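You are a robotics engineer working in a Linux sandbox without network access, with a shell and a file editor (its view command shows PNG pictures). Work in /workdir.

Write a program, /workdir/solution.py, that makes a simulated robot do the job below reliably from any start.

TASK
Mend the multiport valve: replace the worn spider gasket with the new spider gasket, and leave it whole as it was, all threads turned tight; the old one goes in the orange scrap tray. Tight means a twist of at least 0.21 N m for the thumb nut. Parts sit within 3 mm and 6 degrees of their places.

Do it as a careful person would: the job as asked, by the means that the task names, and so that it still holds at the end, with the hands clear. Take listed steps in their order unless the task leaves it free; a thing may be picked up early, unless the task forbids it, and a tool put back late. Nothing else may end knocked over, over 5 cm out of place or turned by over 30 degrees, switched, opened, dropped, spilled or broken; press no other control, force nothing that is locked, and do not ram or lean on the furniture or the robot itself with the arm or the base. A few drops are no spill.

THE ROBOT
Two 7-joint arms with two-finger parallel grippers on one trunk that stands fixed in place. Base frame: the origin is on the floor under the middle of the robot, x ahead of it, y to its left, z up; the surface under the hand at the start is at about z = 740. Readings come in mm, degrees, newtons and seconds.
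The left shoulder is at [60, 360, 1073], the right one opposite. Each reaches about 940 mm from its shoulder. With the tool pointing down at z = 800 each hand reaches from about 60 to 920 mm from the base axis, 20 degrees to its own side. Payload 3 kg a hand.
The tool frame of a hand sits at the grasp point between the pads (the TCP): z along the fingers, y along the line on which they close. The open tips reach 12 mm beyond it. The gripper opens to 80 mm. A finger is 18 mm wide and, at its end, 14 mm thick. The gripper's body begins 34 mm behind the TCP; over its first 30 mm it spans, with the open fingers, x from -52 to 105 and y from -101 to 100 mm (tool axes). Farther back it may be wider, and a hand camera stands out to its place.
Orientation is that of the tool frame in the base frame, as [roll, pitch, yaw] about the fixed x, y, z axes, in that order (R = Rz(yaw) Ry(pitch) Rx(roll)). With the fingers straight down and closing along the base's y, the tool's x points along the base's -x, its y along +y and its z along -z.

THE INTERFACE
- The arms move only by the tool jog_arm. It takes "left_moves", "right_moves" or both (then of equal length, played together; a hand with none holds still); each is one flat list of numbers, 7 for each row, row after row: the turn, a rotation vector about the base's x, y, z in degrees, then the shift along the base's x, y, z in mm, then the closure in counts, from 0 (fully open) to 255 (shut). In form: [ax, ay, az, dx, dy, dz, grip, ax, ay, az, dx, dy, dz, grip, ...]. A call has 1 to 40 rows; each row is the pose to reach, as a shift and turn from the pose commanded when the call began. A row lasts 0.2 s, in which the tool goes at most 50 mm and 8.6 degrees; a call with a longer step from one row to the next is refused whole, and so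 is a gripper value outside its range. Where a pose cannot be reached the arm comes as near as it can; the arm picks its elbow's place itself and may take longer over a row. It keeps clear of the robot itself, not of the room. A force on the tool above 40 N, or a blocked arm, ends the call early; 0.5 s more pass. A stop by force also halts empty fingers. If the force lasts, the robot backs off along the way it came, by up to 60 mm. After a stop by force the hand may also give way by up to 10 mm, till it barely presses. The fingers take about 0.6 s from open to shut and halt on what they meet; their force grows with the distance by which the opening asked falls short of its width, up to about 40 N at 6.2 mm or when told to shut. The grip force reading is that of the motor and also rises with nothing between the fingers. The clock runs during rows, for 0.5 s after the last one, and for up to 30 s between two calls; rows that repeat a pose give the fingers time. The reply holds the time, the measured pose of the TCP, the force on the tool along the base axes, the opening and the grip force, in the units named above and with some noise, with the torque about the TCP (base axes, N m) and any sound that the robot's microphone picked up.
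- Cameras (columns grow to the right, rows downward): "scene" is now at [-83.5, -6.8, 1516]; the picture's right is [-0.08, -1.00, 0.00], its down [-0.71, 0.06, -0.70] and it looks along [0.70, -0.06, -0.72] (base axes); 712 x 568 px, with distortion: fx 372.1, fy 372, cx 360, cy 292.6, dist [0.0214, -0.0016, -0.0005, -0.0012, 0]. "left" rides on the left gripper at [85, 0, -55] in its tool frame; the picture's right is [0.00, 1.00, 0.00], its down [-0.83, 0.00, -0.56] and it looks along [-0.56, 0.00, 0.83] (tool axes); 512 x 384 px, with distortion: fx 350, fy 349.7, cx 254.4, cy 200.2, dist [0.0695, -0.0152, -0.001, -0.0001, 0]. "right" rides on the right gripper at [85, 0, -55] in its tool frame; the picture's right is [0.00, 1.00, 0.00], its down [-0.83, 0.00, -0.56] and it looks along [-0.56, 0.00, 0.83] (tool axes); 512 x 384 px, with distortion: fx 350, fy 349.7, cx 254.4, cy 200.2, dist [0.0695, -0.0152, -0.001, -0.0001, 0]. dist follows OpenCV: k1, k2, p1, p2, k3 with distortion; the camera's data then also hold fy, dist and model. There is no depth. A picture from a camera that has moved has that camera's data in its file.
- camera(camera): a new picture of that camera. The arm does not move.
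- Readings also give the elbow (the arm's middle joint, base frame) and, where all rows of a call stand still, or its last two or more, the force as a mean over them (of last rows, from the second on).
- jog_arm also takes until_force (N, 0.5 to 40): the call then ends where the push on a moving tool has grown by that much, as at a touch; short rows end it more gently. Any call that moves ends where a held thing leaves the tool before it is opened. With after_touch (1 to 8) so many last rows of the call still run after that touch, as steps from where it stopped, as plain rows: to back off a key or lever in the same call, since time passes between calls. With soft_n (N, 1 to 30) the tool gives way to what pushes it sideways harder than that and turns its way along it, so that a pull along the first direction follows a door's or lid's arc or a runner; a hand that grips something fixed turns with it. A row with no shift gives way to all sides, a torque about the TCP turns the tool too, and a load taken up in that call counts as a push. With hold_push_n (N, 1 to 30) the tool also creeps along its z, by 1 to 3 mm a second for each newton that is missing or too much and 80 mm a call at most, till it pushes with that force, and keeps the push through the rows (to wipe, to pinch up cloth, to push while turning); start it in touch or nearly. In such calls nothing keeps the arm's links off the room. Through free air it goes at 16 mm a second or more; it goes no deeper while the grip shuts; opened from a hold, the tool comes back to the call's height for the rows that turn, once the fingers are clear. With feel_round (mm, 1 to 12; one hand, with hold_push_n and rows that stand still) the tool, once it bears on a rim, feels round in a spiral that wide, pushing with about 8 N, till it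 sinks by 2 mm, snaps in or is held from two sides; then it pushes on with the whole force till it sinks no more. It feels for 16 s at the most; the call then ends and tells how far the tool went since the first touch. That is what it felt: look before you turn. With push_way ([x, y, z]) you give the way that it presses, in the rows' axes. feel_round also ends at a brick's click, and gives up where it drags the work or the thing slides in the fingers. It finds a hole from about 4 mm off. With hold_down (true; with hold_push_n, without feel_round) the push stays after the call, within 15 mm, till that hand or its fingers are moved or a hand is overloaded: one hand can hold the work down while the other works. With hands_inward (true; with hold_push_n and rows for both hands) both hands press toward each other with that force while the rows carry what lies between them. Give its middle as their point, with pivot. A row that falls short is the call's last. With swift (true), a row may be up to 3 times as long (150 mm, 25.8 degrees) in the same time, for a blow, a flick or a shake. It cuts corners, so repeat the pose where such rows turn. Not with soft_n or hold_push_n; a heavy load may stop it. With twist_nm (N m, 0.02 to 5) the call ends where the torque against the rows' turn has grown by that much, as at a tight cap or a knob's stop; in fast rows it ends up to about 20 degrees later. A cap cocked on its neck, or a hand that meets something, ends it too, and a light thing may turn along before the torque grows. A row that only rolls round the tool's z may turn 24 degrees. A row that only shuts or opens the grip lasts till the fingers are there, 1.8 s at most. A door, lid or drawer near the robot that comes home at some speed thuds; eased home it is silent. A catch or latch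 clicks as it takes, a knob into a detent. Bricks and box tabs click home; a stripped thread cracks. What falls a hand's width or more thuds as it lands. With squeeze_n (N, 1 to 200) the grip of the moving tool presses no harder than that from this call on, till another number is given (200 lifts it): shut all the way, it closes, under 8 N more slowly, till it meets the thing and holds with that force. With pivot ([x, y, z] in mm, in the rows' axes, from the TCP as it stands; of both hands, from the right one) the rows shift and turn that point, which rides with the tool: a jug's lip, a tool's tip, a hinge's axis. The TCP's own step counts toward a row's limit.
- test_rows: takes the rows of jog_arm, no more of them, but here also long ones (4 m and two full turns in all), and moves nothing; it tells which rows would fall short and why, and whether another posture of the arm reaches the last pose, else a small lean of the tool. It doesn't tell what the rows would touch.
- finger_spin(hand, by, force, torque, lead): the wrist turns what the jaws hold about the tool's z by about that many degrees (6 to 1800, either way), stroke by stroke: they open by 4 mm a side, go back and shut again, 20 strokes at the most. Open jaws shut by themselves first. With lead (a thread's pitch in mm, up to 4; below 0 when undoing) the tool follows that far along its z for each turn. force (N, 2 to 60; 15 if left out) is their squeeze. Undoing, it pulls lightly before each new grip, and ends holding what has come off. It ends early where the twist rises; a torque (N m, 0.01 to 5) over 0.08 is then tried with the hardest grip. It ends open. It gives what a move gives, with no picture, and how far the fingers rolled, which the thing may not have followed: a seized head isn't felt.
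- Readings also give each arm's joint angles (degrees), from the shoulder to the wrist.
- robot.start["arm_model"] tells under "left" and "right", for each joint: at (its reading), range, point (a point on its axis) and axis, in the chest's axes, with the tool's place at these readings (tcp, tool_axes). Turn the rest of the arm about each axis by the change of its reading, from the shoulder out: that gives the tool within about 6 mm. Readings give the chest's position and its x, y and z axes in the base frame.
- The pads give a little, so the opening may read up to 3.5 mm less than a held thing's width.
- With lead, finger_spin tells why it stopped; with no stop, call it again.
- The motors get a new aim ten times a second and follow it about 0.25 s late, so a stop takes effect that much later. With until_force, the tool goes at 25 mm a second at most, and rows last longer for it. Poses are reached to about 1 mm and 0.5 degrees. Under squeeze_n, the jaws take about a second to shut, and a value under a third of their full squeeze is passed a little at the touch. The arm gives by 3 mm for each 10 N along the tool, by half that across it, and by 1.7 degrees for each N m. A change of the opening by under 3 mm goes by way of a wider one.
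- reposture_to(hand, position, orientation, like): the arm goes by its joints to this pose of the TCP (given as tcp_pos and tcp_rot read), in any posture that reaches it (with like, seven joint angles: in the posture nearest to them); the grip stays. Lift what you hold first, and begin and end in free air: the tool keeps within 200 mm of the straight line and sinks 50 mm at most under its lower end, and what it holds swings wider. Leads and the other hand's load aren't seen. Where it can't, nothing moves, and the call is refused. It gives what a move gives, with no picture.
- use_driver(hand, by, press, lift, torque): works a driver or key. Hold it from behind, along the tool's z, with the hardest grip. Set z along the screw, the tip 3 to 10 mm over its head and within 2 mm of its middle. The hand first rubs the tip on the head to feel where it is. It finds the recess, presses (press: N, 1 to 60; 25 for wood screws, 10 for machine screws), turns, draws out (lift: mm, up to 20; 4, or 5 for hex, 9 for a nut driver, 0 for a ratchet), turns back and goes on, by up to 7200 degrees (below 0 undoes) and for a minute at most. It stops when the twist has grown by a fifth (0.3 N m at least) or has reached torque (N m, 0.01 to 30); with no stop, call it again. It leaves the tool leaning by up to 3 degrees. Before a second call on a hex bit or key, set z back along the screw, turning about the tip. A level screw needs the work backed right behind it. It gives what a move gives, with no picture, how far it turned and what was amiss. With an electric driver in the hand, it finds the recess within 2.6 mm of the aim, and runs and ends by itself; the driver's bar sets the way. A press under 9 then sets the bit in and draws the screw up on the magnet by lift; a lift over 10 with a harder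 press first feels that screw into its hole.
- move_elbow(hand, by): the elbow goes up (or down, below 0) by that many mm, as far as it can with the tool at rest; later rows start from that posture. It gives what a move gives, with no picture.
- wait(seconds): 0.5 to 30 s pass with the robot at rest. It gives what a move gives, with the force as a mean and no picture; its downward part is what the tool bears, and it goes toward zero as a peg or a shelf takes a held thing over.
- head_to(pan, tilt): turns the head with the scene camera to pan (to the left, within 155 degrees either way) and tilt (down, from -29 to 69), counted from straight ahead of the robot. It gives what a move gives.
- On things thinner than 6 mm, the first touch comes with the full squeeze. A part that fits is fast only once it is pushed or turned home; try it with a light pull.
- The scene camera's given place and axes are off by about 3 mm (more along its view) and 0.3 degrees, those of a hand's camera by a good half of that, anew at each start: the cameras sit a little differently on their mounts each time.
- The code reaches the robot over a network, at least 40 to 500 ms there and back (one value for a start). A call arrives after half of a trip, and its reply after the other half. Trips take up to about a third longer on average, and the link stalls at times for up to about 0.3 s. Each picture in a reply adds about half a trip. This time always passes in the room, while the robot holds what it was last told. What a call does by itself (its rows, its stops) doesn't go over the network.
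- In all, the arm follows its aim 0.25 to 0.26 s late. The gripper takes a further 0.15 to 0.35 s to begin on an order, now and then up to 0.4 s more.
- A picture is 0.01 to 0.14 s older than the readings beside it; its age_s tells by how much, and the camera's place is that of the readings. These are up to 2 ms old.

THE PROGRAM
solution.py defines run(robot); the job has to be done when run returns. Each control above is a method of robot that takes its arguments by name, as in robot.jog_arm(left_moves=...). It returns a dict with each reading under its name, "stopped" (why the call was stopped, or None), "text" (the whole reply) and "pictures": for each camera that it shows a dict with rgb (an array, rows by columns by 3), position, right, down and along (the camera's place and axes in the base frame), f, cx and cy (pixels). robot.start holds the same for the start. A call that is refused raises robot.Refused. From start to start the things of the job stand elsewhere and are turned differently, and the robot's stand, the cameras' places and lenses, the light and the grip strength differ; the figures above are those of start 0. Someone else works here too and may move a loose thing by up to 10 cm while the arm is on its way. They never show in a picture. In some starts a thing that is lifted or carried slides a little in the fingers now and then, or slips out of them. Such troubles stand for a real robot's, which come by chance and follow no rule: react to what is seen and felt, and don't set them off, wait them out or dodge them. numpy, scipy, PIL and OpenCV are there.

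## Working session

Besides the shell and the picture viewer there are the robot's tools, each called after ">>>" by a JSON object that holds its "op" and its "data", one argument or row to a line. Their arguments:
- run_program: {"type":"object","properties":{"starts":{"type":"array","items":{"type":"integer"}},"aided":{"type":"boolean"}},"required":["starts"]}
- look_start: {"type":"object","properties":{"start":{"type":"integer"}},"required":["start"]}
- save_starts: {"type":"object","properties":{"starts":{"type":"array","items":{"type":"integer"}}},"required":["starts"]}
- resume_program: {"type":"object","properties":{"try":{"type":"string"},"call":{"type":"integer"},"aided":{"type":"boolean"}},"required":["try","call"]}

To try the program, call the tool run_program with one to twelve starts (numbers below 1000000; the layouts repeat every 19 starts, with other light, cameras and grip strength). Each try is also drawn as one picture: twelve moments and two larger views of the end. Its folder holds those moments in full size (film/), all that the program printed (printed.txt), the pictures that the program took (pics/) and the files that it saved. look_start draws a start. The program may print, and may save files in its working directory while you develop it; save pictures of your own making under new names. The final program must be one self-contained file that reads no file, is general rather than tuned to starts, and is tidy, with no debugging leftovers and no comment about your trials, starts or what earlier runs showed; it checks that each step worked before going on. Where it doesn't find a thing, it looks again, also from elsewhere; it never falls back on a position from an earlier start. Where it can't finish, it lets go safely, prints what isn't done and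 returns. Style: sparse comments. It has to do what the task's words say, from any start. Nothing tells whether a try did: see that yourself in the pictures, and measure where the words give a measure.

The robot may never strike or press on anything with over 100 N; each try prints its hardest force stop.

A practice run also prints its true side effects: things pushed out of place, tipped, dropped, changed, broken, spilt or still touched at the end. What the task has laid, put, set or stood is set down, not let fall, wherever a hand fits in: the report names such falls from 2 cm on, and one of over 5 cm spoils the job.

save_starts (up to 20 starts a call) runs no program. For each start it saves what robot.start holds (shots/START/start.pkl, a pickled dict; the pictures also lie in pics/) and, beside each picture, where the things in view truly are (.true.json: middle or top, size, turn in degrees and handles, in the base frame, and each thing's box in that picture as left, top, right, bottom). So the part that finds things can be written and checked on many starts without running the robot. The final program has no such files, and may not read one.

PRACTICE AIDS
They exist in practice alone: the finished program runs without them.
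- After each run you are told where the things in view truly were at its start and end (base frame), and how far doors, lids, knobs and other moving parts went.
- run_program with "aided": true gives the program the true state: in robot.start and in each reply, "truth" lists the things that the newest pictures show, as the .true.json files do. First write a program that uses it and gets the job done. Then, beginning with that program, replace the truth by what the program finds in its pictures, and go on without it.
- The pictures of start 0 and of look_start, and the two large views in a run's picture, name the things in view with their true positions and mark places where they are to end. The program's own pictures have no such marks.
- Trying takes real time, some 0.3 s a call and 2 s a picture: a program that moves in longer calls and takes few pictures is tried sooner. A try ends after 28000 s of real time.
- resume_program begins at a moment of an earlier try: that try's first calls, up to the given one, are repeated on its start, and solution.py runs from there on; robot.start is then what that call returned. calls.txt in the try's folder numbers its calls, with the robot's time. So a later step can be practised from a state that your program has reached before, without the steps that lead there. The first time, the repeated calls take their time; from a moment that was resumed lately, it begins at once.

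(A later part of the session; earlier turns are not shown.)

```bash
cd /workdir; sed -n 1,380p src/e_job.py
```

```text
# ---------------------------------------------------------------- the bench

class Bench:
    """What stands where, and how to look and move among it."""

    def __init__(self, robot):
        self.robot = robot
        self.left, self.right = Arm(robot, 'left'), Arm(robot, 'right')
        self.out = None
        self.scene_mount = np.zeros(6)
        self.valve, self.table = None, 740.0
        self.places = self.brink = self.room = None
        self.fixtures, self.things = np.array([(0, 0, 5000, self.table + 200)]), []

    def posts(self, but=None, wander=0.0):
        """All that may be in the way, the table first; what is loose is widened by wander."""
        held = (self.left.load, self.right.load, but)
        return np.vstack([self.fixtures] + [placed(t.posts, t.pose) + (0, 0, 0 if t.fitted else wander, 0)
                                            for t in self.things if t not in held])

    def bring_out(self, arm):
        if self.out not in (None, arm):
            self.withdraw(self.out)
        self.out = arm

    def withdraw(self, arm):
        self.out = arm
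        self.travel(arm, tool_at((310, 540 * arm.sign, 1020)), None if arm.load else 80)
        self.out = None

    def route(self, arm, T):
        """Waypoints up, across and down to a tool pose, over all that is in between. A load is kept low."""
        start, end = np.array([*arm.p, arm.yaw, arm.lean]), np.hstack(arm.aim(T))
        if flat(end - start) < 15 and flat((end - start)[3:]) < 12:
            return np.array([start, end])
        way = [start, end]
        if abs(end[3] - start[3]) > 40 and min(start[4], end[4]) < -15:
            inner = (start + end)[:2] / 2 - arm.shoulder[:2]
            inner = arm.shoulder[:2] + inner * min(1, 700 / flat(inner))
            way[1:1] = [np.array([*inner, 0, yaw, 0]) for yaw in (start[3], end[3])]
        way = np.vstack([np.linspace(a, b, 20, endpoint=False) for a, b in zip(way, way[1:])] + [end])
        posts, bulk, needed = self.posts(wander=100), arm.bulk, []
        for x, y, _, yaw, lean in way:
            points = apply(tool_at((x, y, 0), yaw, lean), bulk)
            needed.append((posts[:, 3] - points[:, 2:])[beside(points, posts) < 20].max())
        if arm.load:
            needed = np.ceil(maximum_filter1d(needed, 3) / 5) * 5 + 18
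            way[:, 2] = np.minimum(np.maximum.accumulate(needed.clip(start[2])),
                                   np.maximum.accumulate(needed.clip(end[2])[::-1])[::-1])
        else:
            way[:, 2] = np.linspace(*np.maximum((start[2], end[2]), max(needed) + 15), len(way))
        bends = np.r_[True, np.abs(np.diff(way, 2, axis=0)).max(1) > 1e-6, True]
        return np.vstack([start, way[bends], end])

    def travel(self, arm, T, jaws=None):
        self.bring_out(arm)
        way, rows = self.route(arm, T), []
        for i, (last, point) in enumerate(zip(way, way[1:])):
            if np.abs(point - last).max() > 1e-6:
                rows = arm.leg(rows, point[:3], *point[3:], jaws if i else None, 30 if arm.load else 45, rest=1)
        if not arm.play(arm.leg(rows, jaws=jaws)):
            raise Mishap(f'the {arm.side} hand has met something on its way')

    def scene(self, pan, tilt):
        self.robot.head_to(pan=pan, tilt=tilt)
        return View(self.robot.camera(camera='scene')['pictures']['scene'], self.scene_mount)

    def look(self, arm, target, distance=230, turn=0.0, leans=(0, 12, 24)):
        """A hand picture of a point, from the nearest clear place that the arm reaches, or None."""
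        for more in (0, 40, 80, 130):
            for lean in leans:
                T = arm.viewpoint(target, distance + more, arm.bearing(target) + turn, lean)
                if arm.spare(T) > 3 and clearance(apply(T, arm.bulk), self.posts()) > 20:
                    self.travel(arm, T, None if arm.load else 80)
                    return arm.snap()
        return None

    def is_other(self, thing, pose):
        others = [t for t in self.things if type(t) is type(thing) and t is not thing]
        return any(np.linalg.norm(t.middle(t.pose) - t.middle(pose)) < 24 for t in others)

    def spot(self, view, thing, guess):
        """The upright thing's pose in a view, as near to guess as may be, or None."""
        x, y, z = guess[:3, 3]
        for level in (z, self.table) if z > self.table + 2 else (self.table,):
            guesses = turned(pose_at((x, y, level)), range(0, thing.symmetry, 6))
            found = search(view, thing.outline, guesses, 130, count=4)
            found = [fit([view], thing.outline, pose, thing.slack) for pose, _ in found]
            found = [pose for pose, share in found if share > thing.sure and not self.is_other(thing, pose)]
            if found:
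                return min(found, key=lambda pose: apart(pose, guess))
        return None

    def glimpses(self, view, thing, level, count):
        """Where the scene camera may show the thing."""
        guesses = turned(pose_at((750, 0, level)), range(0, thing.symmetry, 9))
        found = search(view, thing.outline, guesses, 650, 2.5, count)
        return [pose for pose, _ in found if not self.is_other(thing, pose)]

    def leads(self, thing, level):
        """Places to look for a thing, the likeliest first."""
        last = thing.pose
        yield last
        yield from (pose_at(polar(170, angle)) @ last for angle in (0, 180, 60, 120, 240, 300))
        for pan, tilt in ((0, 48), (25, 48), (-25, 48)):
            if self.out:
                self.withdraw(self.out)
            yield from self.glimpses(self.scene(pan, tilt), thing, level, 3)

    def locate(self, arm, thing, leads):
        """Finds a thing that stands upright; gives the view that shows it."""
        for guess in leads:
            for _ in range(3):
                view = self.look(arm, apply(guess, (0, 0, 15)))
                pose = view and self.spot(view, thing, guess)
                if pose is None:
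                    break
                if apart(pose, guess) < 35:
                    thing.pose = pose
                    return view
                guess = pose
        raise Mishap(f'the {thing.name} is not seen where it was')

    def nearest(self, part, p):
        """The arms in the order in which they suit a place."""
        return sorted((self.left, self.right), key=lambda arm: flat(p - arm.shoulder) - 150 * (arm is part.arm))

    def find(self, part):
        """Finds a part however it lies, from a view straight down and one aslant."""
        for guess in self.leads(part, self.table):
            floor = np.append(guess[:2, 3], self.table)
            arm, posts = self.nearest(part, floor)[0], self.posts(but=part)
            view = self.look(arm, floor, 380, 180, (-30, -40))
            top = min(posts[beside(floor[None], posts)[0] < 200, 3].max(), self.table + 140)
            found = sorted(sightings(view, part, floor, top), key=lambda match: -match[1]) if view else []
            found = [pose for pose, share in found if share > 0.4 and not self.is_other(part, pose)][:6]
            for turn in (0, -70, 70, 140) if found else ():
                aslant = self.look(arm, part.middle(found[0]), 210, -arm.sign * turn)
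                fits = [fit_freely([view, aslant], part, pose) for pose in found] if aslant else []
                pose, share = max(fits, key=lambda match: match[1], default=(None, 0))
                if share > part.plain and not self.is_other(part, pose):
                    part.pose = pose
                    return
        raise Impasse(f'the {part.name} is not found')

    def tour(self, arm, pose, stops):
        """Pictures of the valve from several sides."""
        views = [self.look(arm, apply(pose, (0, 0, height)), distance, -arm.sign * turn)
                 for height, distance, turn in stops]
        return [view for view in views if view]

    def calibrate(self, arm, views, pose, slack):
        """Fits the valve and the place of the hand's camera together."""
        pose, share = fit(views, VALVE, pose, slack, mounts=[arm.mount]) if views else (pose, 0)
        if share < 0.55:
            raise Mishap('the valve is not seen clearly')
        return pose

    def touch(self, arm, p):
        """The height of the top near p, felt with the shut fingers."""
        self.travel(arm, tool_at(p + UP * 22, arm.bearing(p)), 0)
        if arm.go(p + UP * 4, step=1, until_force=4):
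            raise Mishap('the fingers feel nothing where they should')
        height = arm.p[2] - 12
        arm.go(p + UP * 25)
        return height

    def survey(self):
        """Finds the valve and what stands round it; gives the arm that is nearer and the scene."""
        for arm in (self.left, self.right):
            self.withdraw(arm)
        guesses = turned(pose_at((750, 0, self.table)), range(0, 360, 8))
        for pan, tilt in ((0, 48), (25, 48), (-25, 48), (0, 60)):
            scene = self.scene(pan, tilt)
            [(rough, score)] = search(scene, VALVE, guesses, 650, 3)
            if score > 0.4:
                break
        else:
            raise Mishap('the valve is not found')
        guesses = turned(pose_at(rough[:3, 3] + (200, 0, 0)), range(-40, 41, 4))
        [(leaflet, score)] = search(scene, LEAFLET, guesses, 300, 4)
        leaflet, _ = fit([scene], LEAFLET, leaflet, (8, 8, 0.5, 0.01, 0.01, 5), reaches=(5, 3, 2.5))
        standing = placed(LEAFLET_POSTS if score > 0.35 else [], leaflet)
        self.fixtures = np.vstack([(0, 0, 5000, self.table), standing, placed([(0, 0, 120, 165)], rough)])

        near, far = (self.left, self.right) if rough[1, 3] > 0 else (self.right, self.left)
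        views = self.tour(near, rough, [(110, 280, -40)])
        if not views:
            raise Mishap('the valve is out of reach')
        [(pose, _)] = search(views[0], VALVE, turned(rough, range(-12, 13, 3)), 50)
        pose, _ = fit(views, VALVE, pose, (5, 5, 10, 0.01, 0.01, 3))
        views += self.tour(near, pose, [(150, 150, turn) for turn in (-90, 180, 90, 0)])
        pose = self.calibrate(near, views, pose, (5, 5, 8, 0.01, 0.01, 3))
        pose[2, 3] = self.touch(near, apply(pose, polar(STUD_CIRCLE, 125 * near.sign, NUT_TOP))) - NUT_TOP
        pose = self.calibrate(near, views, pose, (5, 5, 0.1, 0.01, 0.01, 3))
        self.calibrate(far, self.tour(far, pose, [(110, 240, -35), (110, 300, 0), (110, 240, 35)]), pose, (0.01,) * 6)

        self.valve, self.table = pose, pose[2, 3]
        shift = pose[:3, 3] - rough[:3, 3]
        self.scene_mount[:3] += scene.given[:3, :3].T @ shift
        self.fixtures = np.vstack([(0, 0, 5000, self.table), placed(standing, pose_at(shift)),
                                   placed(BODY_POSTS, pose)])
        self.chart(scene)
        return near, scene

    def chart(self, scene, half=900, cell=5):
        """Notes the bare places on the table, the room round each and how far it is from the edge."""
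        centre, ticks = self.valve[:3, 3], np.arange(-half, half + 1, cell)
        warm, seen = scene.overhead('warm', centre, half, cell)
        red, _ = scene.overhead('red', centre, half, cell)
        x, y = np.meshgrid(ticks, ticks)
        ring = seen & (np.abs(np.hypot(x, y) - 150) < 8) & (x < 0)
        bare = seen & (warm > 0.5 * np.median(warm[ring])) & (red < np.median(red[ring]) + 0.15)
        _, patches = cv2.connectedComponents(bare.astype(np.uint8))
        top = np.argwhere(np.isin(patches, patches[ring & bare]))[:, ::-1].astype(np.int32)
        top = cv2.fillConvexPoly(np.zeros(bare.shape, np.uint8), cv2.convexHull(top), 1)
        room = cv2.distanceTransform(bare & cv2.erode(top, np.ones((13, 13))), cv2.DIST_L2, 5) * cell
        roomy = (room > 25) & (x % 10 == 0) & (y % 10 == 0)
        self.places = np.dstack([x, y, 0 * x])[roomy] + centre
        self.brink = cv2.distanceTransform(top, cv2.DIST_L2, 5)[roomy] * cell
        self.room = RegularGridInterpolator((ticks + centre[0], ticks + centre[1]), room.T.astype(float),
                                            bounds_error=False, fill_value=0)


# ---------------------------------------------------------------- places and grips

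class Planner(Bench):
    """Where parts can go and how the hands can take them."""
    chance = np.random.default_rng(0)

    def stance(self, part, pose, grip, margin=0.0):
        """Of a part's equal poses, the one that its arm takes best with this grip, and its merit."""
        others = self.posts(but=part)
        around = others[others[:, 3] > pose[2, 3] + 2]
        options = []
        for P in turned(pose, range(0, 360, part.symmetry)):
            T = P @ grip
            least, unhandy = part.arm.ease(T)
            if least > margin:
                least = min(least, clearance(apply(T, fingers(part.jaws)), around) - 3,
                            clearance(apply(T, HAND), np.vstack([others, placed(part.posts, P)])) - 3)
            least -= margin
            options.append((least if least <= 0 else 100 + min(least, 10) - unhandy, P))
        return max(options, key=lambda option: option[0])

    def best_grip(self, part):
        """The best usual grip on a part where it stands that also serves at its goal: merit, pose, grip."""
        options = []
        for place, yaw in part.grips:
            for lean in part.leans:
                grip = tool_at(place, yaw, lean)
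                merit, pose = self.stance(part, part.pose, grip)
                if part.goal is not None:
                    merit = min(merit, self.stance(part, part.goal, grip)[0])
                options.append((merit - abs(lean) if merit > 0 else merit, pose, grip))
        return max(options, key=lambda option: option[0])

    def choose_grip(self, part):
        merit, part.pose, part.grip = self.best_grip(part)
        if merit <= 0:
            raise Mishap(f'the hand cannot get at the {part.name}')

    def handy_places(self, part):
        """The places that the part's arm reaches; first those near its seat and far from the edge."""
        reach = np.linalg.norm((self.places - part.arm.shoulder)[:, :2], axis=1)
        cost = np.linalg.norm(self.places - part.seat[:3, 3], axis=1)
        cost += 3 * (reach - 730).clip(0) + 4 * (150 - self.brink).clip(0)
        return self.places[[i for i in np.argsort(cost) if reach[i] < 785]]

    def berth(self, part, grip, taken, margin):
        """The handiest place where the part and the hand have room, as a pose and a footprint."""
        places, footprint = self.handy_places(part), part.posts + [(0, 0, 22, 0)]
        for turn in turned(pose_at(0, yaw_of(self.valve)), part.parked):
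            free = places
            for x, y, r, _ in placed(footprint, turn):
                points = free + (x, y, 0)
                free = free[np.minimum(self.room(points[:, :2]), beside(points, taken).min(1)) > r + margin]
            for place in free[:300]:
                merit, pose = self.stance(part, pose_at(place) @ turn, grip, margin=10)
                if merit > 0:
                    return pose, placed(footprint, pose)
        return None, None

    def vacancy(self, part):
        """A bare place for the part that leaves room for those still to come off; what rolls chooses first."""
        coming = [t for t in self.things if t.fitted and t is not part and not isinstance(t, Gasket)]
        queue = sorted([part] + coming, key=lambda other: -other.size)
        nuts_first = sorted(queue, key=lambda other: not isinstance(other, Nut))
        for wanted in (nuts_first, queue, [other for other in queue if other.size >= part.size], [part]):
            for margins in ((35, 22, 10), (22, 10), (10,)):
                taken, plan = self.posts(but=part)[1:], {}
                for other in wanted:
                    grip = part.grip if other is part else tool_at(*other.grips[0])
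                    berths = (self.berth(other, grip, taken, margin) for margin in margins)
                    plan[other], footprint = next((b for b in berths if b[0] is not None), (None, None))
                    if footprint is None:
                        break
                    taken = np.vstack([taken, footprint])
                else:
                    return plan[part]
        return None

    def choose_berth(self, part):
        """Where a part is to wait; the other arm takes over if its own has no room for it."""
        for arm in sorted((self.left, self.right), key=lambda arm: arm is not part.arm):
            part.arm = arm
            merit, part.pose, part.grip = self.best_grip(part)
            berth = self.vacancy(part) if merit > 0 else None
            if berth is not None:
                return berth
        raise Mishap(f'there is no room for the {part.name}')

    def first_reached(self, arm, options):
        """The best of (merit, tool pose, ...) that the arm gets to, or None."""
        for option in sorted(options, key=lambda option: -option[0])[:20]:
            self.bring_out(arm)
            if arm.reaches(self.route(arm, option[1])[1:]):
                return option
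        return None

    def pickups(self, arm, part):
        """Ways to take a part however it lies: merit, tool pose, opening and grip."""
        posts, own = self.posts(but=part), placed(part.posts, part.pose)
        posts = posts[beside(own, posts).min(0) < 180]
        lifts = np.arange(0, part.hull[:, 2].max() / 4, 1.5)[:7]
        strays = sorted(product(range(-40, 41, 10), {0, part.shove, -part.shove}, lifts), key=lambda s: np.abs(s).sum())
        for grip in part.holds():
            exact = part.pose @ grip
            p, yaw, lean = arm.aim(exact)
            if abs(exact[2, 1]) > 0.5 or not -56 < lean < 30 or clearance(apply(exact, HAND), own) < 1:
                continue
            tip = lean_of(grip) if abs(grip[2, 1]) < 0.5 else 180
            worth = -100 * (not -61 < tip < 46) - abs(tip) / 3 - abs(lean) / 4 - 40 * abs(exact[2, 1])
            for turn, shove, lift in strays:
                T = tool_at(p + UP * lift, yaw + turn, lean) @ pose_at((0, shove, 0))
                (spare, unhandy), jaws = arm.ease(T), part.jaws + 8 + 2 * abs(shove)
                if spare < 4:
                    continue
                free = min(clearance(apply(T, fingers(jaws)), posts), clearance(apply(T, HAND), posts) - 3)
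                if free > 0.3:
                    merit = worth - abs(turn) - abs(shove) - lift + min(free, spare - 4, 8) - unhandy
                    yield merit + self.chance.normal(0, 3), T, jaws, grip @ pose_at(exact[2, :3] * lift)
                    break

    def layings(self, arm, part, place):
        """Ways to put the load on a place, upright if the hand can, else with its top toward its arm."""
        posts, tips = self.posts()[1:], fingers(part.jaws + 8)
        for lean in {0, *np.clip(lean_of(part.grip), -45, (10, 20, 28, 34))}:
            for yaw in range(0, 360, 15):
                T = tool_at(0, yaw, lean)
                hull = apply(T @ inv(part.grip), part.hull)
                T[:3, 3] = place - (*hull[:, :2].mean(0), hull[:, 2].min())
                pose, hull = T @ inv(part.grip), hull + T[:3, 3]
                hand = np.vstack([apply(T, HAND) - UP * 3, apply(T, tips) + UP * 3])
                spare, unhandy = arm.ease(T)
                if (spare < 5 or hand[:, 2].min() < self.table or self.room(hull[:, :2]).min() <= 0
                        or clearance(np.vstack([hand, hull]), posts) < 8):
                    continue
                if tilt_of(pose) < 45:
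                    amiss = 2 * tilt_of(pose) + abs(wrap(yaw_of(pose) - yaw_of(self.valve), part.symmetry)) / 8
                else:
                    amiss = 150 + abs(tilt_of(pose) - 82) + 40 * pose[:3, 2] @ polar(1, arm.bearing(place))
                yield self.chance.normal(0, 2) - amiss - unhandy, T

    def setdowns(self, arm, part):
        """Ways to put the load on a roomy place: merit and tool pose."""
        places, options = self.places[::7], []
        free = np.minimum(self.room(places[:, :2]) + 20, beside(places, self.posts()[1:]).min(1)).clip(0, 140)
        reach = np.max([np.linalg.norm((places - a.shoulder)[:, :2], axis=1) for a in (arm, part.arm)], 0)
        worth = free / 3 - np.linalg.norm(places - arm.p, axis=1) / 20
        worth -= (reach - 730).clip(0) / 2 + (150 - self.brink[::7]).clip(0) / 3
        for i in np.argsort(-worth)[:80]:
            options += [(worth[i] + merit, T) for merit, T in self.layings(arm, part, places[i])]
            if len(options) > 400:
                break
        return options
```

```bash
cd /workdir; sed -n 380,740p src/e_job.py
```

```text
# ---------------------------------------------------------------- handling

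class Hands(Planner):
    """Taking, setting down, fitting and turning."""
    TWIST = 0.36

    def descend(self, arm, part, T, short):
        """Lowers the open fingers round a part; they may stop short by so much."""
        arm.settle(raised(T, part.top + 22 - T[2, 3]))
        arm.go(T[:3, 3], step=4, until_force=5)
        if arm.p[2] > T[2, 3] + short:
            raise Mishap(f'the fingers have landed on something at the {part.name}')

    def reach_for(self, part):
        """Brings the open fingers round a part, after a last look from close by if it stands loose."""
        arm = part.arm
        view = None if part.fitted else self.locate(arm, part, [part.pose])
        self.choose_grip(part)
        T = part.pose @ part.grip
        self.travel(arm, raised(T, part.top + 22 - T[2, 3]), part.jaws)
        if view:
            close = arm.snap()
            pose, share = fit([close], part.outline, part.pose, part.slack)
            if share < 0.5 or apart(pose, part.pose) > 6:
                raise Mishap(f'the {part.name} is no longer where it was')
            part.pose, _ = fit([view, close], part.outline, pose, part.slack, reaches=(2.5, 2.5))
        self.descend(arm, part, part.pose @ part.grip, 2.5)

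    def check_hold(self, arm, part, play=2.5):
        if abs(arm.opening - part.width) > play:
            raise Mishap(f'the fingers have missed the {part.name}')

    def lift(self, arm, part, height):
        start = arm.p
        arm.load, part.fitted, part.astray = part, False, 1
        top = start + UP * height
        if not arm.rises(top, step=5, until_force=15) and not arm.rises(top, step=3, soft_n=2):
            arm.go(start, step=2, until_force=5)
            self.release(arm)
            raise Mishap(f'the {part.name} is stuck')

    def take(self, part):
        arm = part.arm
        arm.set_jaws(0)
        self.check_hold(arm, part)
        if isinstance(part, Nut) and part.fitted:
            self.unscrew(arm, part)
        self.lift(arm, part, part.entry + 8 if part.fitted else 20)

    def release(self, arm):
        part = arm.unload()
        arm.set_jaws(arm.opening + part.jaws - part.width)

    def back_off(self, arm, part):
        arm.go(np.append(arm.p[:2], max(arm.p[2], part.top) + 22), step=10)

    def regard(self, arm):
        """Sees how the load sits in the fingers now."""
        part, view = arm.load, arm.snap()
        model, best, most = part.outline_held(), None, 0.25
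        for x, z, tip in ((0, 0, 0), (5, 0, 0), (-5, 0, 0), (0, 6, 0), (0, -6, 0), (0, 14, 0), (0, 0, 7), (0, 0, -7)):
            start = view.tool @ nudge([x, 0, z, 0, tip, 0]) @ inv(part.grip)
            pose, share = fit([view], model, start, part.slide, view.tool, reaches=(20, 12, 7, 4, 2.5, 2.5))
            if share > most + 0.2:
                best, most = pose, share
        if best is not None:
            part.grip = inv(best) @ view.tool

    def hover(self, arm, goal, above, aside=0):
        """Brings the load over goal; gives the tool pose that has it there, level and true."""
        part = arm.load
        _, goal = self.stance(part, goal, part.grip)
        self.travel(arm, pose_at((0, aside * arm.sign, above)) @ goal @ part.grip)
        self.regard(arm)
        T = goal @ part.grip
        if aside:
            self.travel(arm, raised(T, above))
        return T

    def set_down(self, arm, goal):
        part = arm.load
        p, yaw, lean = arm.aim(self.hover(arm, goal, 25))
        rows = arm.leg(arm.leg([], p + UP * 10, yaw, lean, step=5, turn=3), p - UP * 10, step=2)
        if arm.play(rows, until_force=3.5) or arm.p[2] > p[2] + 6:
            raise Mishap(f'the {part.name} has not come down where it should')
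        self.release(arm)
        part.pose = levelled(part.pose, goal[2, 3])
        self.back_off(arm, part)

    def sink(self, arm, part, T):
        """Lowers the load toward tool pose T, feeling for the way in; tells whether it got there."""
        for _ in range(3):
            arm.go(np.append(arm.p[:2], T[2, 3] - 5), step=2, until_force=5)
            gap = arm.p[2] - T[2, 3]
            if gap < 1.8:
                break
            arm.go(rest=2, hold_push_n=9, feel_round=4, push_way=[0, 0, -1])
            if arm.p[2] - T[2, 3] > gap - 1.5:
                break
        return -3 < arm.p[2] - T[2, 3] < part.leeway[1]

    def seat(self, arm, part):
        for _ in range(3):
            T = self.hover(arm, part.seat, part.entry + 24, part.aside)
            ready = raised(T, part.entry + 4)
            if arm.go(*arm.aim(ready), step=5, rest=1, until_force=6):
                arm.settle(ready)
            if self.sink(arm, part, T):
                break
            arm.go(np.append(arm.p[:2], T[2, 3] + part.entry + 8), step=5)
        else:
            raise Mishap(f'the {part.name} does not go home')
        self.release(arm)
        part.pose, part.fitted = part.seat, True

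    def inspect(self, arm, part):
        """Looks whether a part that has been let go sits in its place."""
        view, model, home = arm.snap(), part.outline_at(part.seat), raised(part.seat, -part.run)
        part.pose, share = fit([view], model, home, (3,) * 6, pose_at(part.middle(home)))
        if share < part.plain or not part.lies_at(part.seat):
            part.pose = home
            self.find(part)
        if not part.lies_at(part.seat):
            raise Mishap(f'the {part.name} does not sit right')
        part.pose = part.seat

    def swing(self, arm, p, lean):
        """The yaws between which the hand can turn a nut."""
        if abs(lean) < 15:
            return arm.yaw_range(p)
        back, posts = arm.bearing(p) - 180 * arm.sign, self.posts()
        poses = {yaw: tool_at(p, yaw, lean) for yaw in back + arm.sign * np.arange(-33, 46, 2)}
        yaws = [yaw for yaw, T in poses.items() if clearance(apply(T, HAND), posts) > 3 and arm.spare(T) > 6]
        if len(yaws) < 10:
            raise Mishap('the hand has no room to turn')
        return min(yaws), max(yaws)

    def regrip(self, arm, nut, p, yaw, lean, then=None):
        """Lets go of a nut, takes it again at yaw and undoes it up to the yaw then."""
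        pace, options = (23, {}) if abs(lean) < 15 else (16, {'swift': True})
        rows = arm.leg(arm.leg([], lean=lean), jaws=nut.jaws)
        rows = arm.leg(arm.leg(rows, p, yaw, turn=pace), jaws=0)
        if then is not None:
            rows = arm.leg(rows, p + UP * (then - yaw) / 360 * nut.pitch, then, turn=pace)
        if not arm.play(rows, **options) and abs(arm.yaw - yaw) > 3:
            raise Mishap(f'the hand has met something at the {nut.name}')
        self.check_hold(arm, nut)

    def unscrew(self, arm, nut):
        p, handy, lean = arm.aim(nut.pose @ nut.grip)
        low, high = self.swing(arm, p, lean)
        limit = min(nut.turned, 0) - nut.thread
        while nut.turned > limit:
            if nut.turned <= 0:
                self.regrip(arm, nut, p, handy, lean)
                if arm.rises(p + UP * 7, step=2, until_force=10):
                    nut.turned = 0
                    return
                arm.go(p)
            self.regrip(arm, nut, p, low, lean, then=high)
            nut.turned -= high - low
        raise Mishap(f'the {nut.name} does not come free')

    def stands_twist(self, arm, nut, p, yaw, lean):
        """Turns a nut on in small steps; tells whether it bears the full twist at rest."""
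        self.regrip(arm, nut, p, yaw, lean)
        for _ in range(13):
            arm.go(yaw=arm.yaw - 3, rest=3)
            nut.turned += 3
            if arm.reading('moment')[2] > self.TWIST:
                return True
        return False

    def screw(self, arm, nut):
        self.choose_grip(nut)
        p, _, lean = arm.aim(nut.pose @ nut.grip)
        if abs(lean - arm.lean) > 15:
            self.back_off(arm, nut)
            self.reach_for(nut)
        arm.go(p, lean=lean)
        low, high = self.swing(arm, p, lean)
        nut.turned = 0
        while nut.turned < 1.6 * nut.thread:
            self.regrip(arm, nut, p, high, lean)
            pace = 8 if abs(lean) > 15 else 23 if nut.turned < nut.thread - 700 else 12
            free = arm.go(p - UP * (high - low) / 360 * nut.pitch, low, turn=pace, twist_nm=self.TWIST)
            nut.turned += high - arm.yaw
            if not free and self.stands_twist(arm, nut, p, (low + high) / 2 + 20, lean):
                arm.set_jaws(nut.jaws)
                if nut.turned < 0.8 * nut.thread:
                    raise Mishap(f'the {nut.name} jams on its way down')
                return
        raise Mishap(f'the {nut.name} does not get tight')

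    def lay(self, arm):
        """Sets the load down on a free place, or where it is if there is none."""
        part = arm.load
        option = self.first_reached(arm, self.setdowns(arm, part))
        if option:
            self.travel(arm, raised(option[1], 25))
        arm.go(np.append(arm.p[:2], option[1][2, 3] - 15 if option else self.table + 10), step=2, until_force=3.5)
        self.release(arm)
        self.back_off(arm, part)

    def free_hand(self):
        arm = self.out
        if arm and arm.load:
            self.lay(arm)
        elif arm:
            arm.set_jaws(arm.opening + 14)
            arm.go(arm.p + UP * 30, step=10)

    def look_round(self, part):
        """Sees where the loose things near a part are now."""
        for other in self.things:
            if other is not part and not other.fitted and apart(other.pose, part.pose) < 250:
                view = self.look(self.out, apply(other.pose, (0, 0, 15)))
                pose = view and self.spot(view, other, other.pose)
                if pose is not None:
                    other.pose = pose

    def rescue(self, part):
        """Finds a part that has gone astray and brings it to where it can be taken the usual way."""
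        for _ in range(5):
            self.find(part)
            self.look_round(part)
            seated, height = pose_at(part.seat[:3, 3], yaw_of(part.pose)), part.pose[2, 3] - self.table
            part.fitted = part.lies_at(seated)
            standing = levelled(part.pose, self.table + (height if 2.5 < height < 25 else 0))
            if part.fitted or part.lies_at(standing) and part.astray < 3:
                part.pose = seated if part.fitted else standing
                if self.best_grip(part)[0] > 0:
                    return
            for arm in self.nearest(part, part.pose[:3, 3]):
                option = self.first_reached(arm, self.pickups(arm, part))
                if option:
                    break
            else:
                raise Mishap(f'the hands cannot get at the {part.name}')
            _, T, jaws, part.grip = option
            self.travel(arm, raised(T, part.top + 22 - T[2, 3]), jaws)
            self.descend(arm, part, T, 6)
            arm.set_jaws(0)
            self.check_hold(arm, part, 0.35 * part.width)
            self.lift(arm, part, part.entry + 8)
            self.lay(arm)
        raise Mishap(f'the {part.name} cannot be stood up')


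# ---------------------------------------------------------------- the job

class Job(Hands):
    def __init__(self, robot):
        super().__init__(robot)
        self.handle, self.cover, self.rotor = Handle('handle'), Cover('cover'), Rotor('rotor')
        self.nuts = [Nut(f'thumb nut {i + 1}') for i in range(len(NUT_ANGLES))]
        self.worn, self.new, self.tray = Gasket('worn gasket'), Gasket('new gasket'), Tray('scrap tray')
        above = [self.handle, *self.nuts, self.cover, self.rotor]
        self.steps = [(self.take_off, part) for part in above] + [(self.scrap, self.worn)]
        self.steps += [(self.put_on, part) for part in [self.new] + above[::-1]]

    def prepare(self):
        self.things = []
        near, scene = self.survey()
        offsets = dict(zip(self.nuts, [polar(STUD_CIRCLE, a) for a in NUT_ANGLES]))
        for part in (self.handle, *self.nuts, self.cover, self.rotor, self.worn):
            part.pose = part.seat = self.valve @ pose_at(offsets.get(part, 0) + UP * part.level)
            part.arm, part.fitted = near, True
            self.things.append(part)
        for nut, angle in zip(self.nuts[1:], NUT_ANGLES[1:]):
            arm = self.left if angle > 0 else self.right
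            if arm.spare(nut.seat @ tool_at(*nut.grips[0])) > 20:
                nut.arm = arm
        self.handle.pose = self.handle.seat @ nudge([0, 0, 0.3, 0, -3, 0])
        self.tray.pose = self.glimpses(scene, self.tray, self.table, 1)[0]
        self.things.append(self.tray)
        self.new.pose = self.glimpses(scene, self.new, self.table + 20, 1)[0]
        for part, place in ((self.worn, self.tray.pose), (self.new, self.new.pose)):
            part.arm = self.left if place[1, 3] > self.valve[1, 3] else self.right
        self.locate(self.new.arm, self.new, self.leads(self.new, self.table + 20))
        self.new.seat = self.worn.seat
        self.fixtures = np.vstack([self.fixtures, placed(BOARD_POSTS, self.new.pose)])
        self.things.append(self.new)

    def take_off(self, part):
        berth = self.choose_berth(part)
        self.reach_for(part)
        self.take(part)
        try:
            self.set_down(part.arm, berth)
        except Mishap:
            if part.arm.load:
                self.fixtures = np.vstack([self.fixtures, placed([(0, 0, 20, 20)], berth)])
            raise

    def is_scrapped(self, part):
        self.locate(part.arm, self.tray, self.leads(self.tray, self.table))
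        self.locate(part.arm, part, [part.pose])
        inside = (inv(self.tray.pose) @ part.pose)[:3, 3]
        return np.abs(inside[:2]).max() < 25 and inside[2] < self.tray.floor + 6

    def scrap(self, part):
        self.locate(part.arm, self.tray, self.leads(self.tray, self.table))
        part.goal = pose_at(apply(self.tray.pose, UP * self.tray.floor), yaw_of(self.valve))
        self.reach_for(part)
        self.take(part)
        self.set_down(part.arm, part.goal)
        if not self.is_scrapped(part):
            raise Mishap(f'the {part.name} is not in the tray')

    def put_on(self, part):
        part.goal = part.seat
        self.reach_for(part)
        self.take(part)
        self.seat(part.arm, part)
        if isinstance(part, Nut):
            self.screw(part.arm, part)
        self.back_off(part.arm, part)
        self.inspect(part.arm, part)

    def attempt(self, step, part):
        if part.astray:
            self.rescue(part)
        part.astray += 1
        step(part)
        part.astray = 0

    def persist(self, tries, action, *arguments):
        for i in range(tries):
            try:
                if i:
                    self.free_hand()
                return action(*arguments)
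            except (Mishap, self.robot.Refused) as trouble:
                print(f'Trouble: {trouble}.')
        raise Impasse('the trouble keeps coming back')

    def clear_away(self):
        if self.out:
            self.free_hand()
            self.withdraw(self.out)

    def work(self):
        self.persist(3, self.prepare)
        while self.steps:
            self.persist(8, self.attempt, *self.steps[0])
            del self.steps[0]


def run(robot):
    job = Job(robot)
    try:
        job.work()
    except Impasse as impasse:
        undone = [f"{step.__name__.replace('_', ' ')} the {part.name}" for step, part in job.steps]
        print(f"Stopped: {impasse}. Not done: {', '.join(undone)}.")
    try:
        job.persist(4, job.clear_away)
    except Impasse:
        print('Not done: the hands are not clear.')
```

```bash
cd /workdir; cat src/b_vis.py; cat dev/proxy.py dev/tail.py; ls runs | tail -40; ls runs/030_start501 runs/030_start501/* | head -60
```

```text
# ---------------------------------------------------------------- outlines

class Wall:
    """An upright wall from z0 to z1 (None: that edge is left out); the cue is higher inside it."""

    def __init__(self, points, normals, z0, z1, cue):
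        self.points, self.normals = (np.c_[np.asarray(v, float), np.zeros(len(v))] for v in (points, normals))
        self.along, self.z0, self.z1, self.cue = np.cross(UP, self.normals), z0, z1, cue

    def outline(self, eye):
        """Points on its silhouette, with the way along it and the way out."""
        faces = ((eye[:2] - self.points[:, :2]) * self.normals[:, :2]).sum(1) > 0
        rows = []
        for z, outward in ((self.z0, -1), (self.z1, 1)):
            if z is not None:
                shown = faces != ((eye[2] - z) * outward > 0)
                rows.append(np.hstack([self.points + UP * z, self.along, self.normals + UP * outward / 20])[shown])
        return np.vstack(rows)


class Rod:
    """The two flanks of an upright cylinder."""

    def __init__(self, r, z0, z1, cue):
        self.r, self.z, self.cue = r, np.linspace(z0, z1, 10), cue

    def outline(self, eye):
        toward = np.degrees(np.arctan2(eye[1], eye[0]))
        aside = np.degrees(np.arccos(min(1.0, self.r / max(flat(eye), 1e-6))))
        N = np.repeat([polar(1, toward + s * aside) for s in (-1, 1)], len(self.z), 0)
        return np.hstack([N * self.r + np.outer(np.tile(self.z, 2), UP), np.tile(UP, (len(N), 1)), N])


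class Under:
    """A shape that is partly hidden by a disc of radius r at height z."""

    def __init__(self, shape, r, z):
        self.shape, self.r, self.z, self.cue = shape, r, z, shape.cue

    def outline(self, eye):
        rows = self.shape.outline(eye)
        P = rows[:, :3]
        through = P + (eye - P) * (self.z - P[:, 2:]) / np.maximum(eye[2] - P[:, 2:], 1e-3)
        return rows[np.linalg.norm(through[:, :2], axis=1) > self.r]


class Line:
    """A straight edge of a sheet."""

    def __init__(self, a, b, normal, cue):
        along = np.subtract(b, a) / np.linalg.norm(np.subtract(b, a))
        self.rows, self.cue = np.array([[*p, *along, *normal] for p in np.linspace(a, b, 40)]), cue

    def outline(self, eye):
        return self.rows


def arc(r, z0, z1, cue, centre=(0, 0, 0), span=(0, 360), inward=False, gap=3.0):
    count = max(2, int(np.radians(span[1] - span[0]) * r / gap))
    a = np.radians(span[0] + (np.arange(count) + 0.5) / count * (span[1] - span[0]))
    N = np.c_[np.cos(a), np.sin(a)]
    return Wall(N * r + centre[:2], -N if inward else N, z0, z1, cue)


def sides(corners, z0, z1, cue, turn=0.0, gap=3.0):
    """Straight walls through the corners, with the inside on their left."""
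    corners = np.asarray(corners, float) @ pose_at(0, turn)[:2, :2].T
    points, normals = [], []
    for a, b in zip(corners, corners[1:]):
        length = flat(b - a)
        count = max(1, int(length / gap))
        points += [a + (b - a) * (i + 0.5) / count for i in range(count)]
        normals += [np.array([b[1] - a[1], a[0] - b[0]]) / length] * count
    return Wall(points, normals, z0, z1, cue)


def bar(x0, x1, half, z0, z1, cue, turn=0.0, gap=3.0):
    return [sides([(x0, -half), (x1, -half)], z0, z1, cue, turn, gap),
            sides([(x1, half), (x0, half)], z0, z1, cue, turn, gap)]


def trace(model, pose, eye, project):
    """For each cue: the points of a model's outline, where they are projected to and the way out there."""
    eye = apply(inv(pose), eye)
    for cue in sorted({shape.cue for shape in model}):
        P, along, out = np.hsplit(np.vstack([shape.outline(eye) for shape in model if shape.cue == cue]), 3)
        uv, along, out = np.vsplit(project(apply(pose, np.vstack([P, P + along / 5, P + out / 5]))), 3)
        n = (along - uv)[:, ::-1] * (1, -1)
        n *= (np.sign(((out - uv) * n).sum(1)) / (np.linalg.norm(n, axis=1) + 1e-9))[:, None]
        yield cue, P, uv, n


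# ---------------------------------------------------------------- pictures

def camera_pose(picture):
    T = pose_at(picture['position'])
    u, _, vt = np.linalg.svd(np.array([picture[k] for k in ('right', 'down', 'along')], float).T)
    T[:3, :3] = u @ vt
    return T


class View:
    """A picture. mount is the correction to its camera's place, shared by that camera's pictures."""

    def __init__(self, picture, mount, tool=None, opening=80.0):
        self.rgb = cv2.GaussianBlur(np.asarray(picture['rgb'], np.float32), (0, 0), 0.7)
        self.given = camera_pose(picture)
        self.focal = np.array([picture['f'], picture.get('fy', picture['f'])], float)
        self.centre = np.array([picture['cx'], picture['cy']], float)
        self.dist = np.asarray(picture.get('dist', np.zeros(5)), float)
        self.mount, self.tool, self.cues = mount, tool, {}
        self.clear = np.zeros(self.rgb.shape[:2], np.uint8)
        self.clear[3:-3, 3:-3] = 1
        if tool is not None:
            for s in (-1, 1):
                finger = [(x, s * (opening / 2 + y), z) for x in (-10, 10)
                          for y, z in ((-1.5, 13), (15, 13), (15, -4), (-1.5, -30), (34, -30))]
                hull = cv2.convexHull(self.project(apply(tool, finger)).round().astype(np.int32))
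                cv2.fillConvexPoly(self.clear, hull, 0)

    @property
    def camera(self):
        return self.given @ nudge(self.mount)

    def project(self, P, camera=None):
        q = apply(inv(self.camera if camera is None else camera), P)
        x, y = np.clip(q[..., :2] / np.maximum(q[..., 2:], 1.0), -1.6, 1.6).T
        k1, k2, p1, p2, k3 = self.dist
        r2 = x * x + y * y
        k = 1 + r2 * (k1 + r2 * (k2 + r2 * k3))
        return np.stack([x * k + 2 * p1 * x * y + p2 * (r2 + 2 * x * x),
                         y * k + 2 * p2 * x * y + p1 * (r2 + 2 * y * y)]).T * self.focal + self.centre

    def cue(self, name):
        if name not in self.cues:
            r, g, b = np.moveaxis(self.rgb, 2, 0)
            total = r + g + b + 30
            self.cues[name] = {
                'red': lambda: (r - g) / total * 1.5,
                'blue': lambda: (b - np.maximum(r, g)) / total * 1.5,
                'azure': lambda: cv2.morphologyEx(self.cue('blue').clip(0.09), cv2.MORPH_OPEN, np.ones((5, 5))),
                'cool': lambda: (b - r) / total * 1.5,
                'warm': lambda: (r - b) / total * 1.5,
                'pale': lambda: np.sqrt(b / 255),
                'light': lambda: np.log(total) / 2,
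                'dim': lambda: -np.log(r + 10) / 2,
            }[name]()
        return self.cues[name]

    def sample(self, image, uv):
        return map_coordinates(image, [uv[..., 1], uv[..., 0]], order=1, mode='nearest')

    def sees(self, uv):
        return map_coordinates(self.clear, [uv[..., 1], uv[..., 0]], order=0, mode='constant') > 0

    def overhead(self, name, centre, half, cell):
        """The cue on the level plane through centre, and where it is seen; x runs along the rows."""
        ticks = np.arange(-int(half / cell), int(half / cell) + 1) * cell
        x, y = np.meshgrid(ticks, ticks)
        uv = self.project(np.c_[x.ravel(), y.ravel(), np.zeros(x.size)] + centre).reshape(x.shape + (2,))
        return self.sample(self.cue(name), uv).astype(np.float32), self.sees(uv)


def edges(view, model, pose, reach):
    """Model points, their normals in the picture and the edges found within reach pixels."""
    steps = np.arange(-reach - 1, reach + 1.01, 0.5)
    near = np.arange(-2.5, 2.51, 0.5)
    found = []
    for cue, P, uv, n in trace(model, pose, view.camera[:3, 3], view.project):
        seen = view.sees(uv + 3 * n) & view.sees(uv - 3 * n)
        P, uv, n, each = P[seen], uv[seen], n[seen], np.arange(seen.sum())
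        line = uv[:, None] + steps[:, None] * n[:, None]
        profile = view.sample(view.cue(cue), line)
        drop = (profile[:, :-4] - profile[:, 4:]) * view.sees(line[:, 2:-2])
        i = np.argmax(drop * (1 - 0.5 * (steps[2:-2] / reach) ** 2), 1)
        strength = ((drop[each, i] - 0.025) / 0.04).clip(0, 1)
        # The cue picks the edge; the plain colour step places it without bias.
        line = line[each, i + 2][:, None] + near[:, None] * n[:, None]
        colour = np.dstack([view.sample(view.rgb[..., k], line) for k in range(3)])
        level = (colour * (colour[:, :1] - colour[:, -1:])).sum(2)
        drop = level[:, :-2] - level[:, 2:]
        i = drop[:, 1:-1].argmax(1) + 1
        a, b, c = (drop[each, i + k] for k in (-1, 0, 1))
        rest = 0.25 * ((a - c) / np.minimum(a - 2 * b + c, -1e-6)).clip(-1, 1)
        found.append(np.c_[P, n, line[each, i + 1] + rest[:, None] * n, strength])
    return np.vstack(found)


def misses(view, pose, found):
    return ((view.project(apply(pose, found[:, :3])) - found[:, 5:7]) * found[:, 3:5]).sum(1)


def agreement(view, model, pose):
    """The share of a model's outline that a view bears out; little of it may be out of sight."""
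    found = edges(view, model, pose, 2.5)
    whole = sum(len(P) for _, P, _, _ in trace(model, pose, view.camera[:3, 3], view.project))
    return np.sum((np.abs(misses(view, pose, found)) < 1.3) & (found[:, 7] > 0.5)) / max(len(found), 0.8 * whole)


def fit(views, model, pose, slack, frame=None, mounts=(), reaches=(10, 6, 4, 2.5, 2.5)):
    """The pose that lays the model on the edges in the views, and the share of it that agrees.

    slack is the expected error along and about the axes of frame; mounts are refined as well.
    """
    frame = pose if frame is None else frame
    spread = np.concatenate([slack] + [[1.8, 1.8, 1.8, 0.18, 0.18, 0.18]] * len(mounts))
    x = np.concatenate([np.zeros(6)] + list(mounts))

    def moved(v):
        for i, mount in enumerate(mounts):
            mount[:] = v[6 * i + 6:6 * i + 12]
        return frame @ nudge(v[:6]) @ inv(frame) @ pose

    def errors(v):
        T = moved(v)
        return np.concatenate([misses(view, T, e) for view, e in zip(views, found)])

    for reach in reaches:
        found = [edges(view, model, moved(x), reach) for view in views]
        strength = np.concatenate([e[:, 7] for e in found])
        if len(strength) < 12:
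            return moved(x), 0.0
        r = errors(x)
        J = np.array([errors(x + 1e-3 * d) - r for d in np.eye(len(x))]).T / 1e-3
        step = np.zeros(len(x))
        for scale in np.geomspace(reach / 2, max(0.6, reach / 5), 8):
            w = strength / (1 + ((r + J @ step) / scale) ** 2) ** 2
            step = -np.linalg.solve(J.T @ (J * w[:, None]) + np.diag(spread ** -2.0), J.T @ (w * r) + x / spread ** 2)
        x = x + step
    return moved(x), float(np.mean((np.abs(errors(x)) < 1.3) & (strength > 0.5)))


def search(view, model, guesses, radius, cell=1.5, count=1):
    """Shifts the guesses, which lie at one place, on the level by up to radius; gives the best matches."""
    eye = view.camera[:3, 3]
    points = np.vstack([P for _, P, _, _ in trace(model, guesses[0], eye, view.project)])
    level = apply(guesses[0], points)[:, 2].mean()
    centre = np.array([*guesses[0][:2, 3], level])

    def on_level(P):
        return (eye + (P - eye) * ((level - eye[2]) / np.minimum(P[:, 2:] - eye[2], -1)) - centre)[:, :2] / cell

    size = int((np.linalg.norm(points[:, :2], axis=1).max() + 30) / cell)
    slopes = {}
    for cue in {shape.cue for shape in model}:
        image, seen = view.overhead(cue, centre, (int(radius / cell) + size + 0.5) * cell, cell)
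        image = cv2.GaussianBlur(image, (0, 0), 1.0)
        g = np.dstack([cv2.Sobel(image, cv2.CV_32F, 1, 0), cv2.Sobel(image, cv2.CV_32F, 0, 1)]) / 8
        g *= (cv2.erode(seen.astype(np.uint8), np.ones((3, 3))) / (np.linalg.norm(g, axis=2) + 0.03))[..., None]
        slopes[cue] = g.astype(np.float32)
    best, which = -1.0, 0
    for k, guess in enumerate(guesses):
        score, total = 0, 0
        for cue, _, at, n in trace(model, guess, eye, on_level):
            stamp = np.zeros((2 * size + 1, 2 * size + 1, 2), np.float32)
            np.add.at(stamp, tuple((at.round().astype(int) + size).clip(0, 2 * size).T[::-1]), -n)
            score, total = score + cv2.matchTemplate(slopes[cue], stamp, cv2.TM_CCORR), total + len(n)
        best, which = np.maximum(best, score / total), np.where(score / total > best, k, which)
    matches = []
    for _ in range(count):
        j, i = np.unravel_index(best.argmax(), best.shape)
        shift = (np.array([i, j]) - best.shape[0] // 2) * cell
        matches.append((pose_at([*shift, 0]) @ guesses[which[j, i]], float(best[j, i])))
        cv2.circle(best, (int(i), int(j)), int(20 / cell), -1, -1)
    return matches

# ---- practice logging (not part of the program)
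_log=open('log.txt','w',buffering=1)
np.set_printoptions(precision=2,suppress=True,linewidth=220)
def log(*a): _log.write(' '.join(str(x) for x in a)+'\n')
def show(T): return 'None' if T is None else f'{T[:3,3]} yaw {yaw_of(T):.1f} tilt {tilt_of(T):.1f}'
class Proxy:
    def __init__(s,r): s._r=r; s.start=r.start; s.Refused=r.Refused; s.n=0; s.truth=r.start.get('truth',[]); s.t=0; s.w=None
    def __getattr__(s,name):
        f=getattr(s._r,name)
        def call(**kw):
            try: rep=f(**kw)
            except s.Refused as e:
                log('REFUSED',name,e); raise
            s.n+=1
            if name=='test_rows':
                log(f'#{s.n} test_rows',rep['text'][:200]); return rep
            s.t=rep.get('time',s.t)
            sides=[d for d in ('left','right') if d+'_moves' in kw or d in (kw.get('camera'),kw.get('hand'))]
            opt={k:(len(v)//7 if k.endswith('moves') else v) for k,v in kw.items()}
            line=f"#{s.n} {s.t:.1f} {name[:3]} "+','.join(f'{k[:7]}={v}' for k,v in opt.items())
            for d in sides:
                if name!='camera': line+=f" p{rep[d+'_tcp_pos']} r{rep[d+'_tcp_rot']} F{rep[d+'_wrist_force']} Mz{rep[d+'_moment'][2]} w{rep[d+'_grip_width']} g{rep[d+'_grasp_force']} j7 {rep[d+'_joint angles'][6]}".replace(', ',' ')
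            log(line)
            if 'left_grip_width' in rep: s.w={d:rep[d+'_grip_width'] for d in ('left','right')}
            ex=[l for l in rep['text'].split('\n') if l.strip() and not l.startswith(('left_','right_','time','chest','head pan','stops so far','left joints allow','right joints allow'))]
            if ex and name!='camera': log('     >>',' | '.join(ex)[:170])
            if name=='camera' and 'truth' in rep:
                s.truth=rep['truth']
                import json
                open('truth.txt','a').write(json.dumps({'n':s.n,'truth':rep['truth'],'w':s.w})+'\n')
            return rep
        return call
    def tell(s,*names):
        for o in s.truth:
            if any(n in o['name'] for n in names) and 'centre' in o: log('   T',o['name'],o['centre'],'yaw',o['yaw'],'tilt',o['tilt'],o['foot_top_z'])
import traceback,functools,pickle,json
_run=run
def _tell(robot,part,pose=None):
    key={'thumb':'thumb nut','worn':'worn','new':'new spider','scrap':'orange'}.get(part.name.split()[0],part.name)
    pose=part.pose if pose is None else pose
    c=[o for o in robot.truth if key in o['name'] and 'centre' in o]
    if not c or pose is None: return ''
    off={'handle':(-36,0,12),'cover':(16,0,23.5),'rotor':(0,0,42),'thumb':(0,0,17),'scrap':(0,0,12.5)}.get(part.name.split()[0],(0,0,3.5))
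    e=apply(pose,off); o=min(c,key=lambda o:np.linalg.norm(e-o['centre']))
    return f" | est-true {e-o['centre']} dyaw {wrap(yaw_of(pose)-o['yaw']-90,part.symmetry):.1f} true {o['centre']} yaw {o['yaw']+90} tilt {o['tilt']}"
def _wrap(cls,name,after=None):
    f=getattr(cls,name)
    @functools.wraps(f)
    def g(self,*a,**k):
        names=[x.name for x in a if isinstance(x,Thing)]
        if after is None: log('==',name,*names)
        try: r=f(self,*a,**k)
        except (Mishap,Impasse) as m:
            if not getattr(m,'logged',0): log('!! MISHAP in',name,m); m.logged=1
            raise
        if after: after(self,r,*a)
        return r
    setattr(cls,name,g)
for n in ('take_off','put_on','scrap','take','seat','set_down','unscrew','screw','rescue','lay','free_hand','find'): _wrap(Job,n)
_wrap(Job,'calibrate',lambda s,r,arm,*a: log('-- calibrate',arm.side,show(r),'q',round(_q[-1],2),'mount',json.dumps(list(arm.mount))))
_wrap(Job,'locate',lambda s,r,arm,t,*a: log('-- locate',t.name,show(t.pose),_tell(s.robot,t)))
_wrap(Job,'find',lambda s,r,t: log('-- found',t.name,show(t.pose),'axis',t.pose[:3,2],_tell(s.robot,t)))
_wrap(Job,'reach_for',lambda s,r,t: log('-- reach_for',t.name,show(t.pose),'q',np.round(_q[-2:],2),_tell(s.robot,t)))
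_wrap(Job,'vacancy',lambda s,r,t: log('-- vacancy',t.name,show(r)))
_wrap(Job,'stands_twist',lambda s,r,arm,t,*a: log('-- twist',r,t.turned))
_wrap(Job,'first_reached',lambda s,r,arm,o: log('-- option',arm.side,r and (round(r[0]),arm.aim(r[1]),len(r)>2 and (r[2],lean_of(r[3])))))
def _regard(s,r,arm):
    t=arm.load; nom=t.nominal; D=inv(t.grip)@nom
    log('-- regard',t.name,'slide',D[:3,3],Rotation.from_matrix(D[:3,:3]).as_rotvec(degrees=True),'q',np.round(_q[-8:],2),_tell(s.robot,t,arm.tool@inv(t.grip)))
_wrap(Job,'regard',_regard)
_wrap(Job,'choose_grip',lambda s,r,t: setattr(t,'nominal',t.grip))
_wrap(Job,'sink',lambda s,r,arm,t,T: log('-- sink',t.name,r,'off',arm.tool[:3,3]-T[:3,3]))
_wrap(Job,'spot',lambda s,r,v,t,g: log('-- spot',t.name,show(r),'q',np.round(_q[-4:],2)))
_wrap(Part,'lies_at',lambda s,r,g: log('-- lies_at',s.name,r,show(inv(g)@s.pose),'q',round(_q[-1],2),_tell(_robot[0],s)))
_fit=fit; _q=[0]; _robot=[]
def fit(*a,**k):
    r=_fit(*a,**k); _q.append(r[1]); return r
_ff=fit_freely
def fit_freely(views,part,pose):
    r=_ff(views,part,pose)
    if len(views)>1: log('   pair',part.middle(r[0]),f'tilt {tilt_of(r[0]):.0f} q {r[1]:.2f}')
    return r
_si=sightings
def sightings(*a):
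    r=sorted(_si(*a),key=lambda m:-m[1]); log('-- sightings',*[f'{a[1].middle(T).round()} t{tilt_of(T):.0f} q{q:.2f};' for T,q in r[:5]]); return r
_print=print
def print(*a): _print(*a); log('PRINT',*a)
def run(robot):
    _robot.append(Proxy(robot))
    try: _run(_robot[0])
    except Exception:
        log(traceback.format_exc()); raise

# checkpoints
import io,base64,zlib
RESUME=None
class _P(pickle.Pickler):
    def persistent_id(s,o):
        if isinstance(o,Proxy): return 'robot'
        if isinstance(o,type) and o.__name__ in globals() and o.__module__==Job.__module__: return 'C'+o.__name__
def _dump(job):
    for a in (job.left,job.right): a.reply={k:v for k,v in a.reply.items() if k not in('pictures','arm_model')}
    d=dict(job.__dict__); d['steps']=[(f.__name__,p) for f,p in job.steps]
    with open(f'state{job.robot.n}.pkl','wb') as f: _P(f).dump(d)
def _load(job,data):
    class U(pickle.Unpickler):
        def persistent_load(s,k): return job.robot if k=='robot' else globals()[k[1:]]
    job.__dict__.update(U(io.BytesIO(data)).load()); job.steps=[(getattr(job,f),p) for f,p in job.steps]
_persist,_prepare,_init=Job.persist,Job.prepare,Job.__init__
def _pe(s,tries,action,*a):
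    if action.__name__=='attempt': log('== CHECKPOINT',14-len(s.steps),'call',s.robot.n); _dump(s)
    return _persist(s,tries,action,*a)
def _prep(s):
    if RESUME is None: _prepare(s)
def _in(s,robot):
    if RESUME is None: return _init(s,robot)
    s.robot=robot; robot.n=RESUME[0]; _load(s,zlib.decompress(base64.b64decode(RESUME[1])))
Job.persist,Job.prepare,Job.__init__=_pe,_prep,_in
027_start129
027_start130
027_start131
027_start132
028_start304
028_start305
028_start306
028_start308
028_start309
028_start310
028_start311
028_start312
028_start316
028_start317
028_start318
028_start319
029_start400
029_start401
029_start403
029_start404
029_start405
029_start406
029_start407
029_start411
029_start412
029_start413
029_start414
029_start416
030_start494
030_start497
030_start498
030_start499
030_start501
030_start503
030_start504
030_start505
030_start506
030_start507
030_start510
030_start512
runs/030_start501/calls.txt
runs/030_start501/film.png
runs/030_start501/log.txt
runs/030_start501/printed.txt
runs/030_start501/solution.py
runs/030_start501/state101.pkl
runs/030_start501/state175.pkl
runs/030_start501/state222.pkl
runs/030_start501/state26.pkl
runs/030_start501/state274.pkl
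runs/030_start501/state291.pkl
runs/030_start501/state365.pkl
runs/030_start501/state38.pkl
runs/030_start501/state384.pkl
runs/030_start501/state80.pkl
runs/030_start501/truth.txt

runs/030_start501:
calls.txt
film.png
log.txt
printed.txt
solution.py
state101.pkl
state175.pkl
state222.pkl
state26.pkl
state274.pkl
state291.pkl
state365.pkl
state38.pkl
state384.pkl
state80.pkl
truth.txt
```

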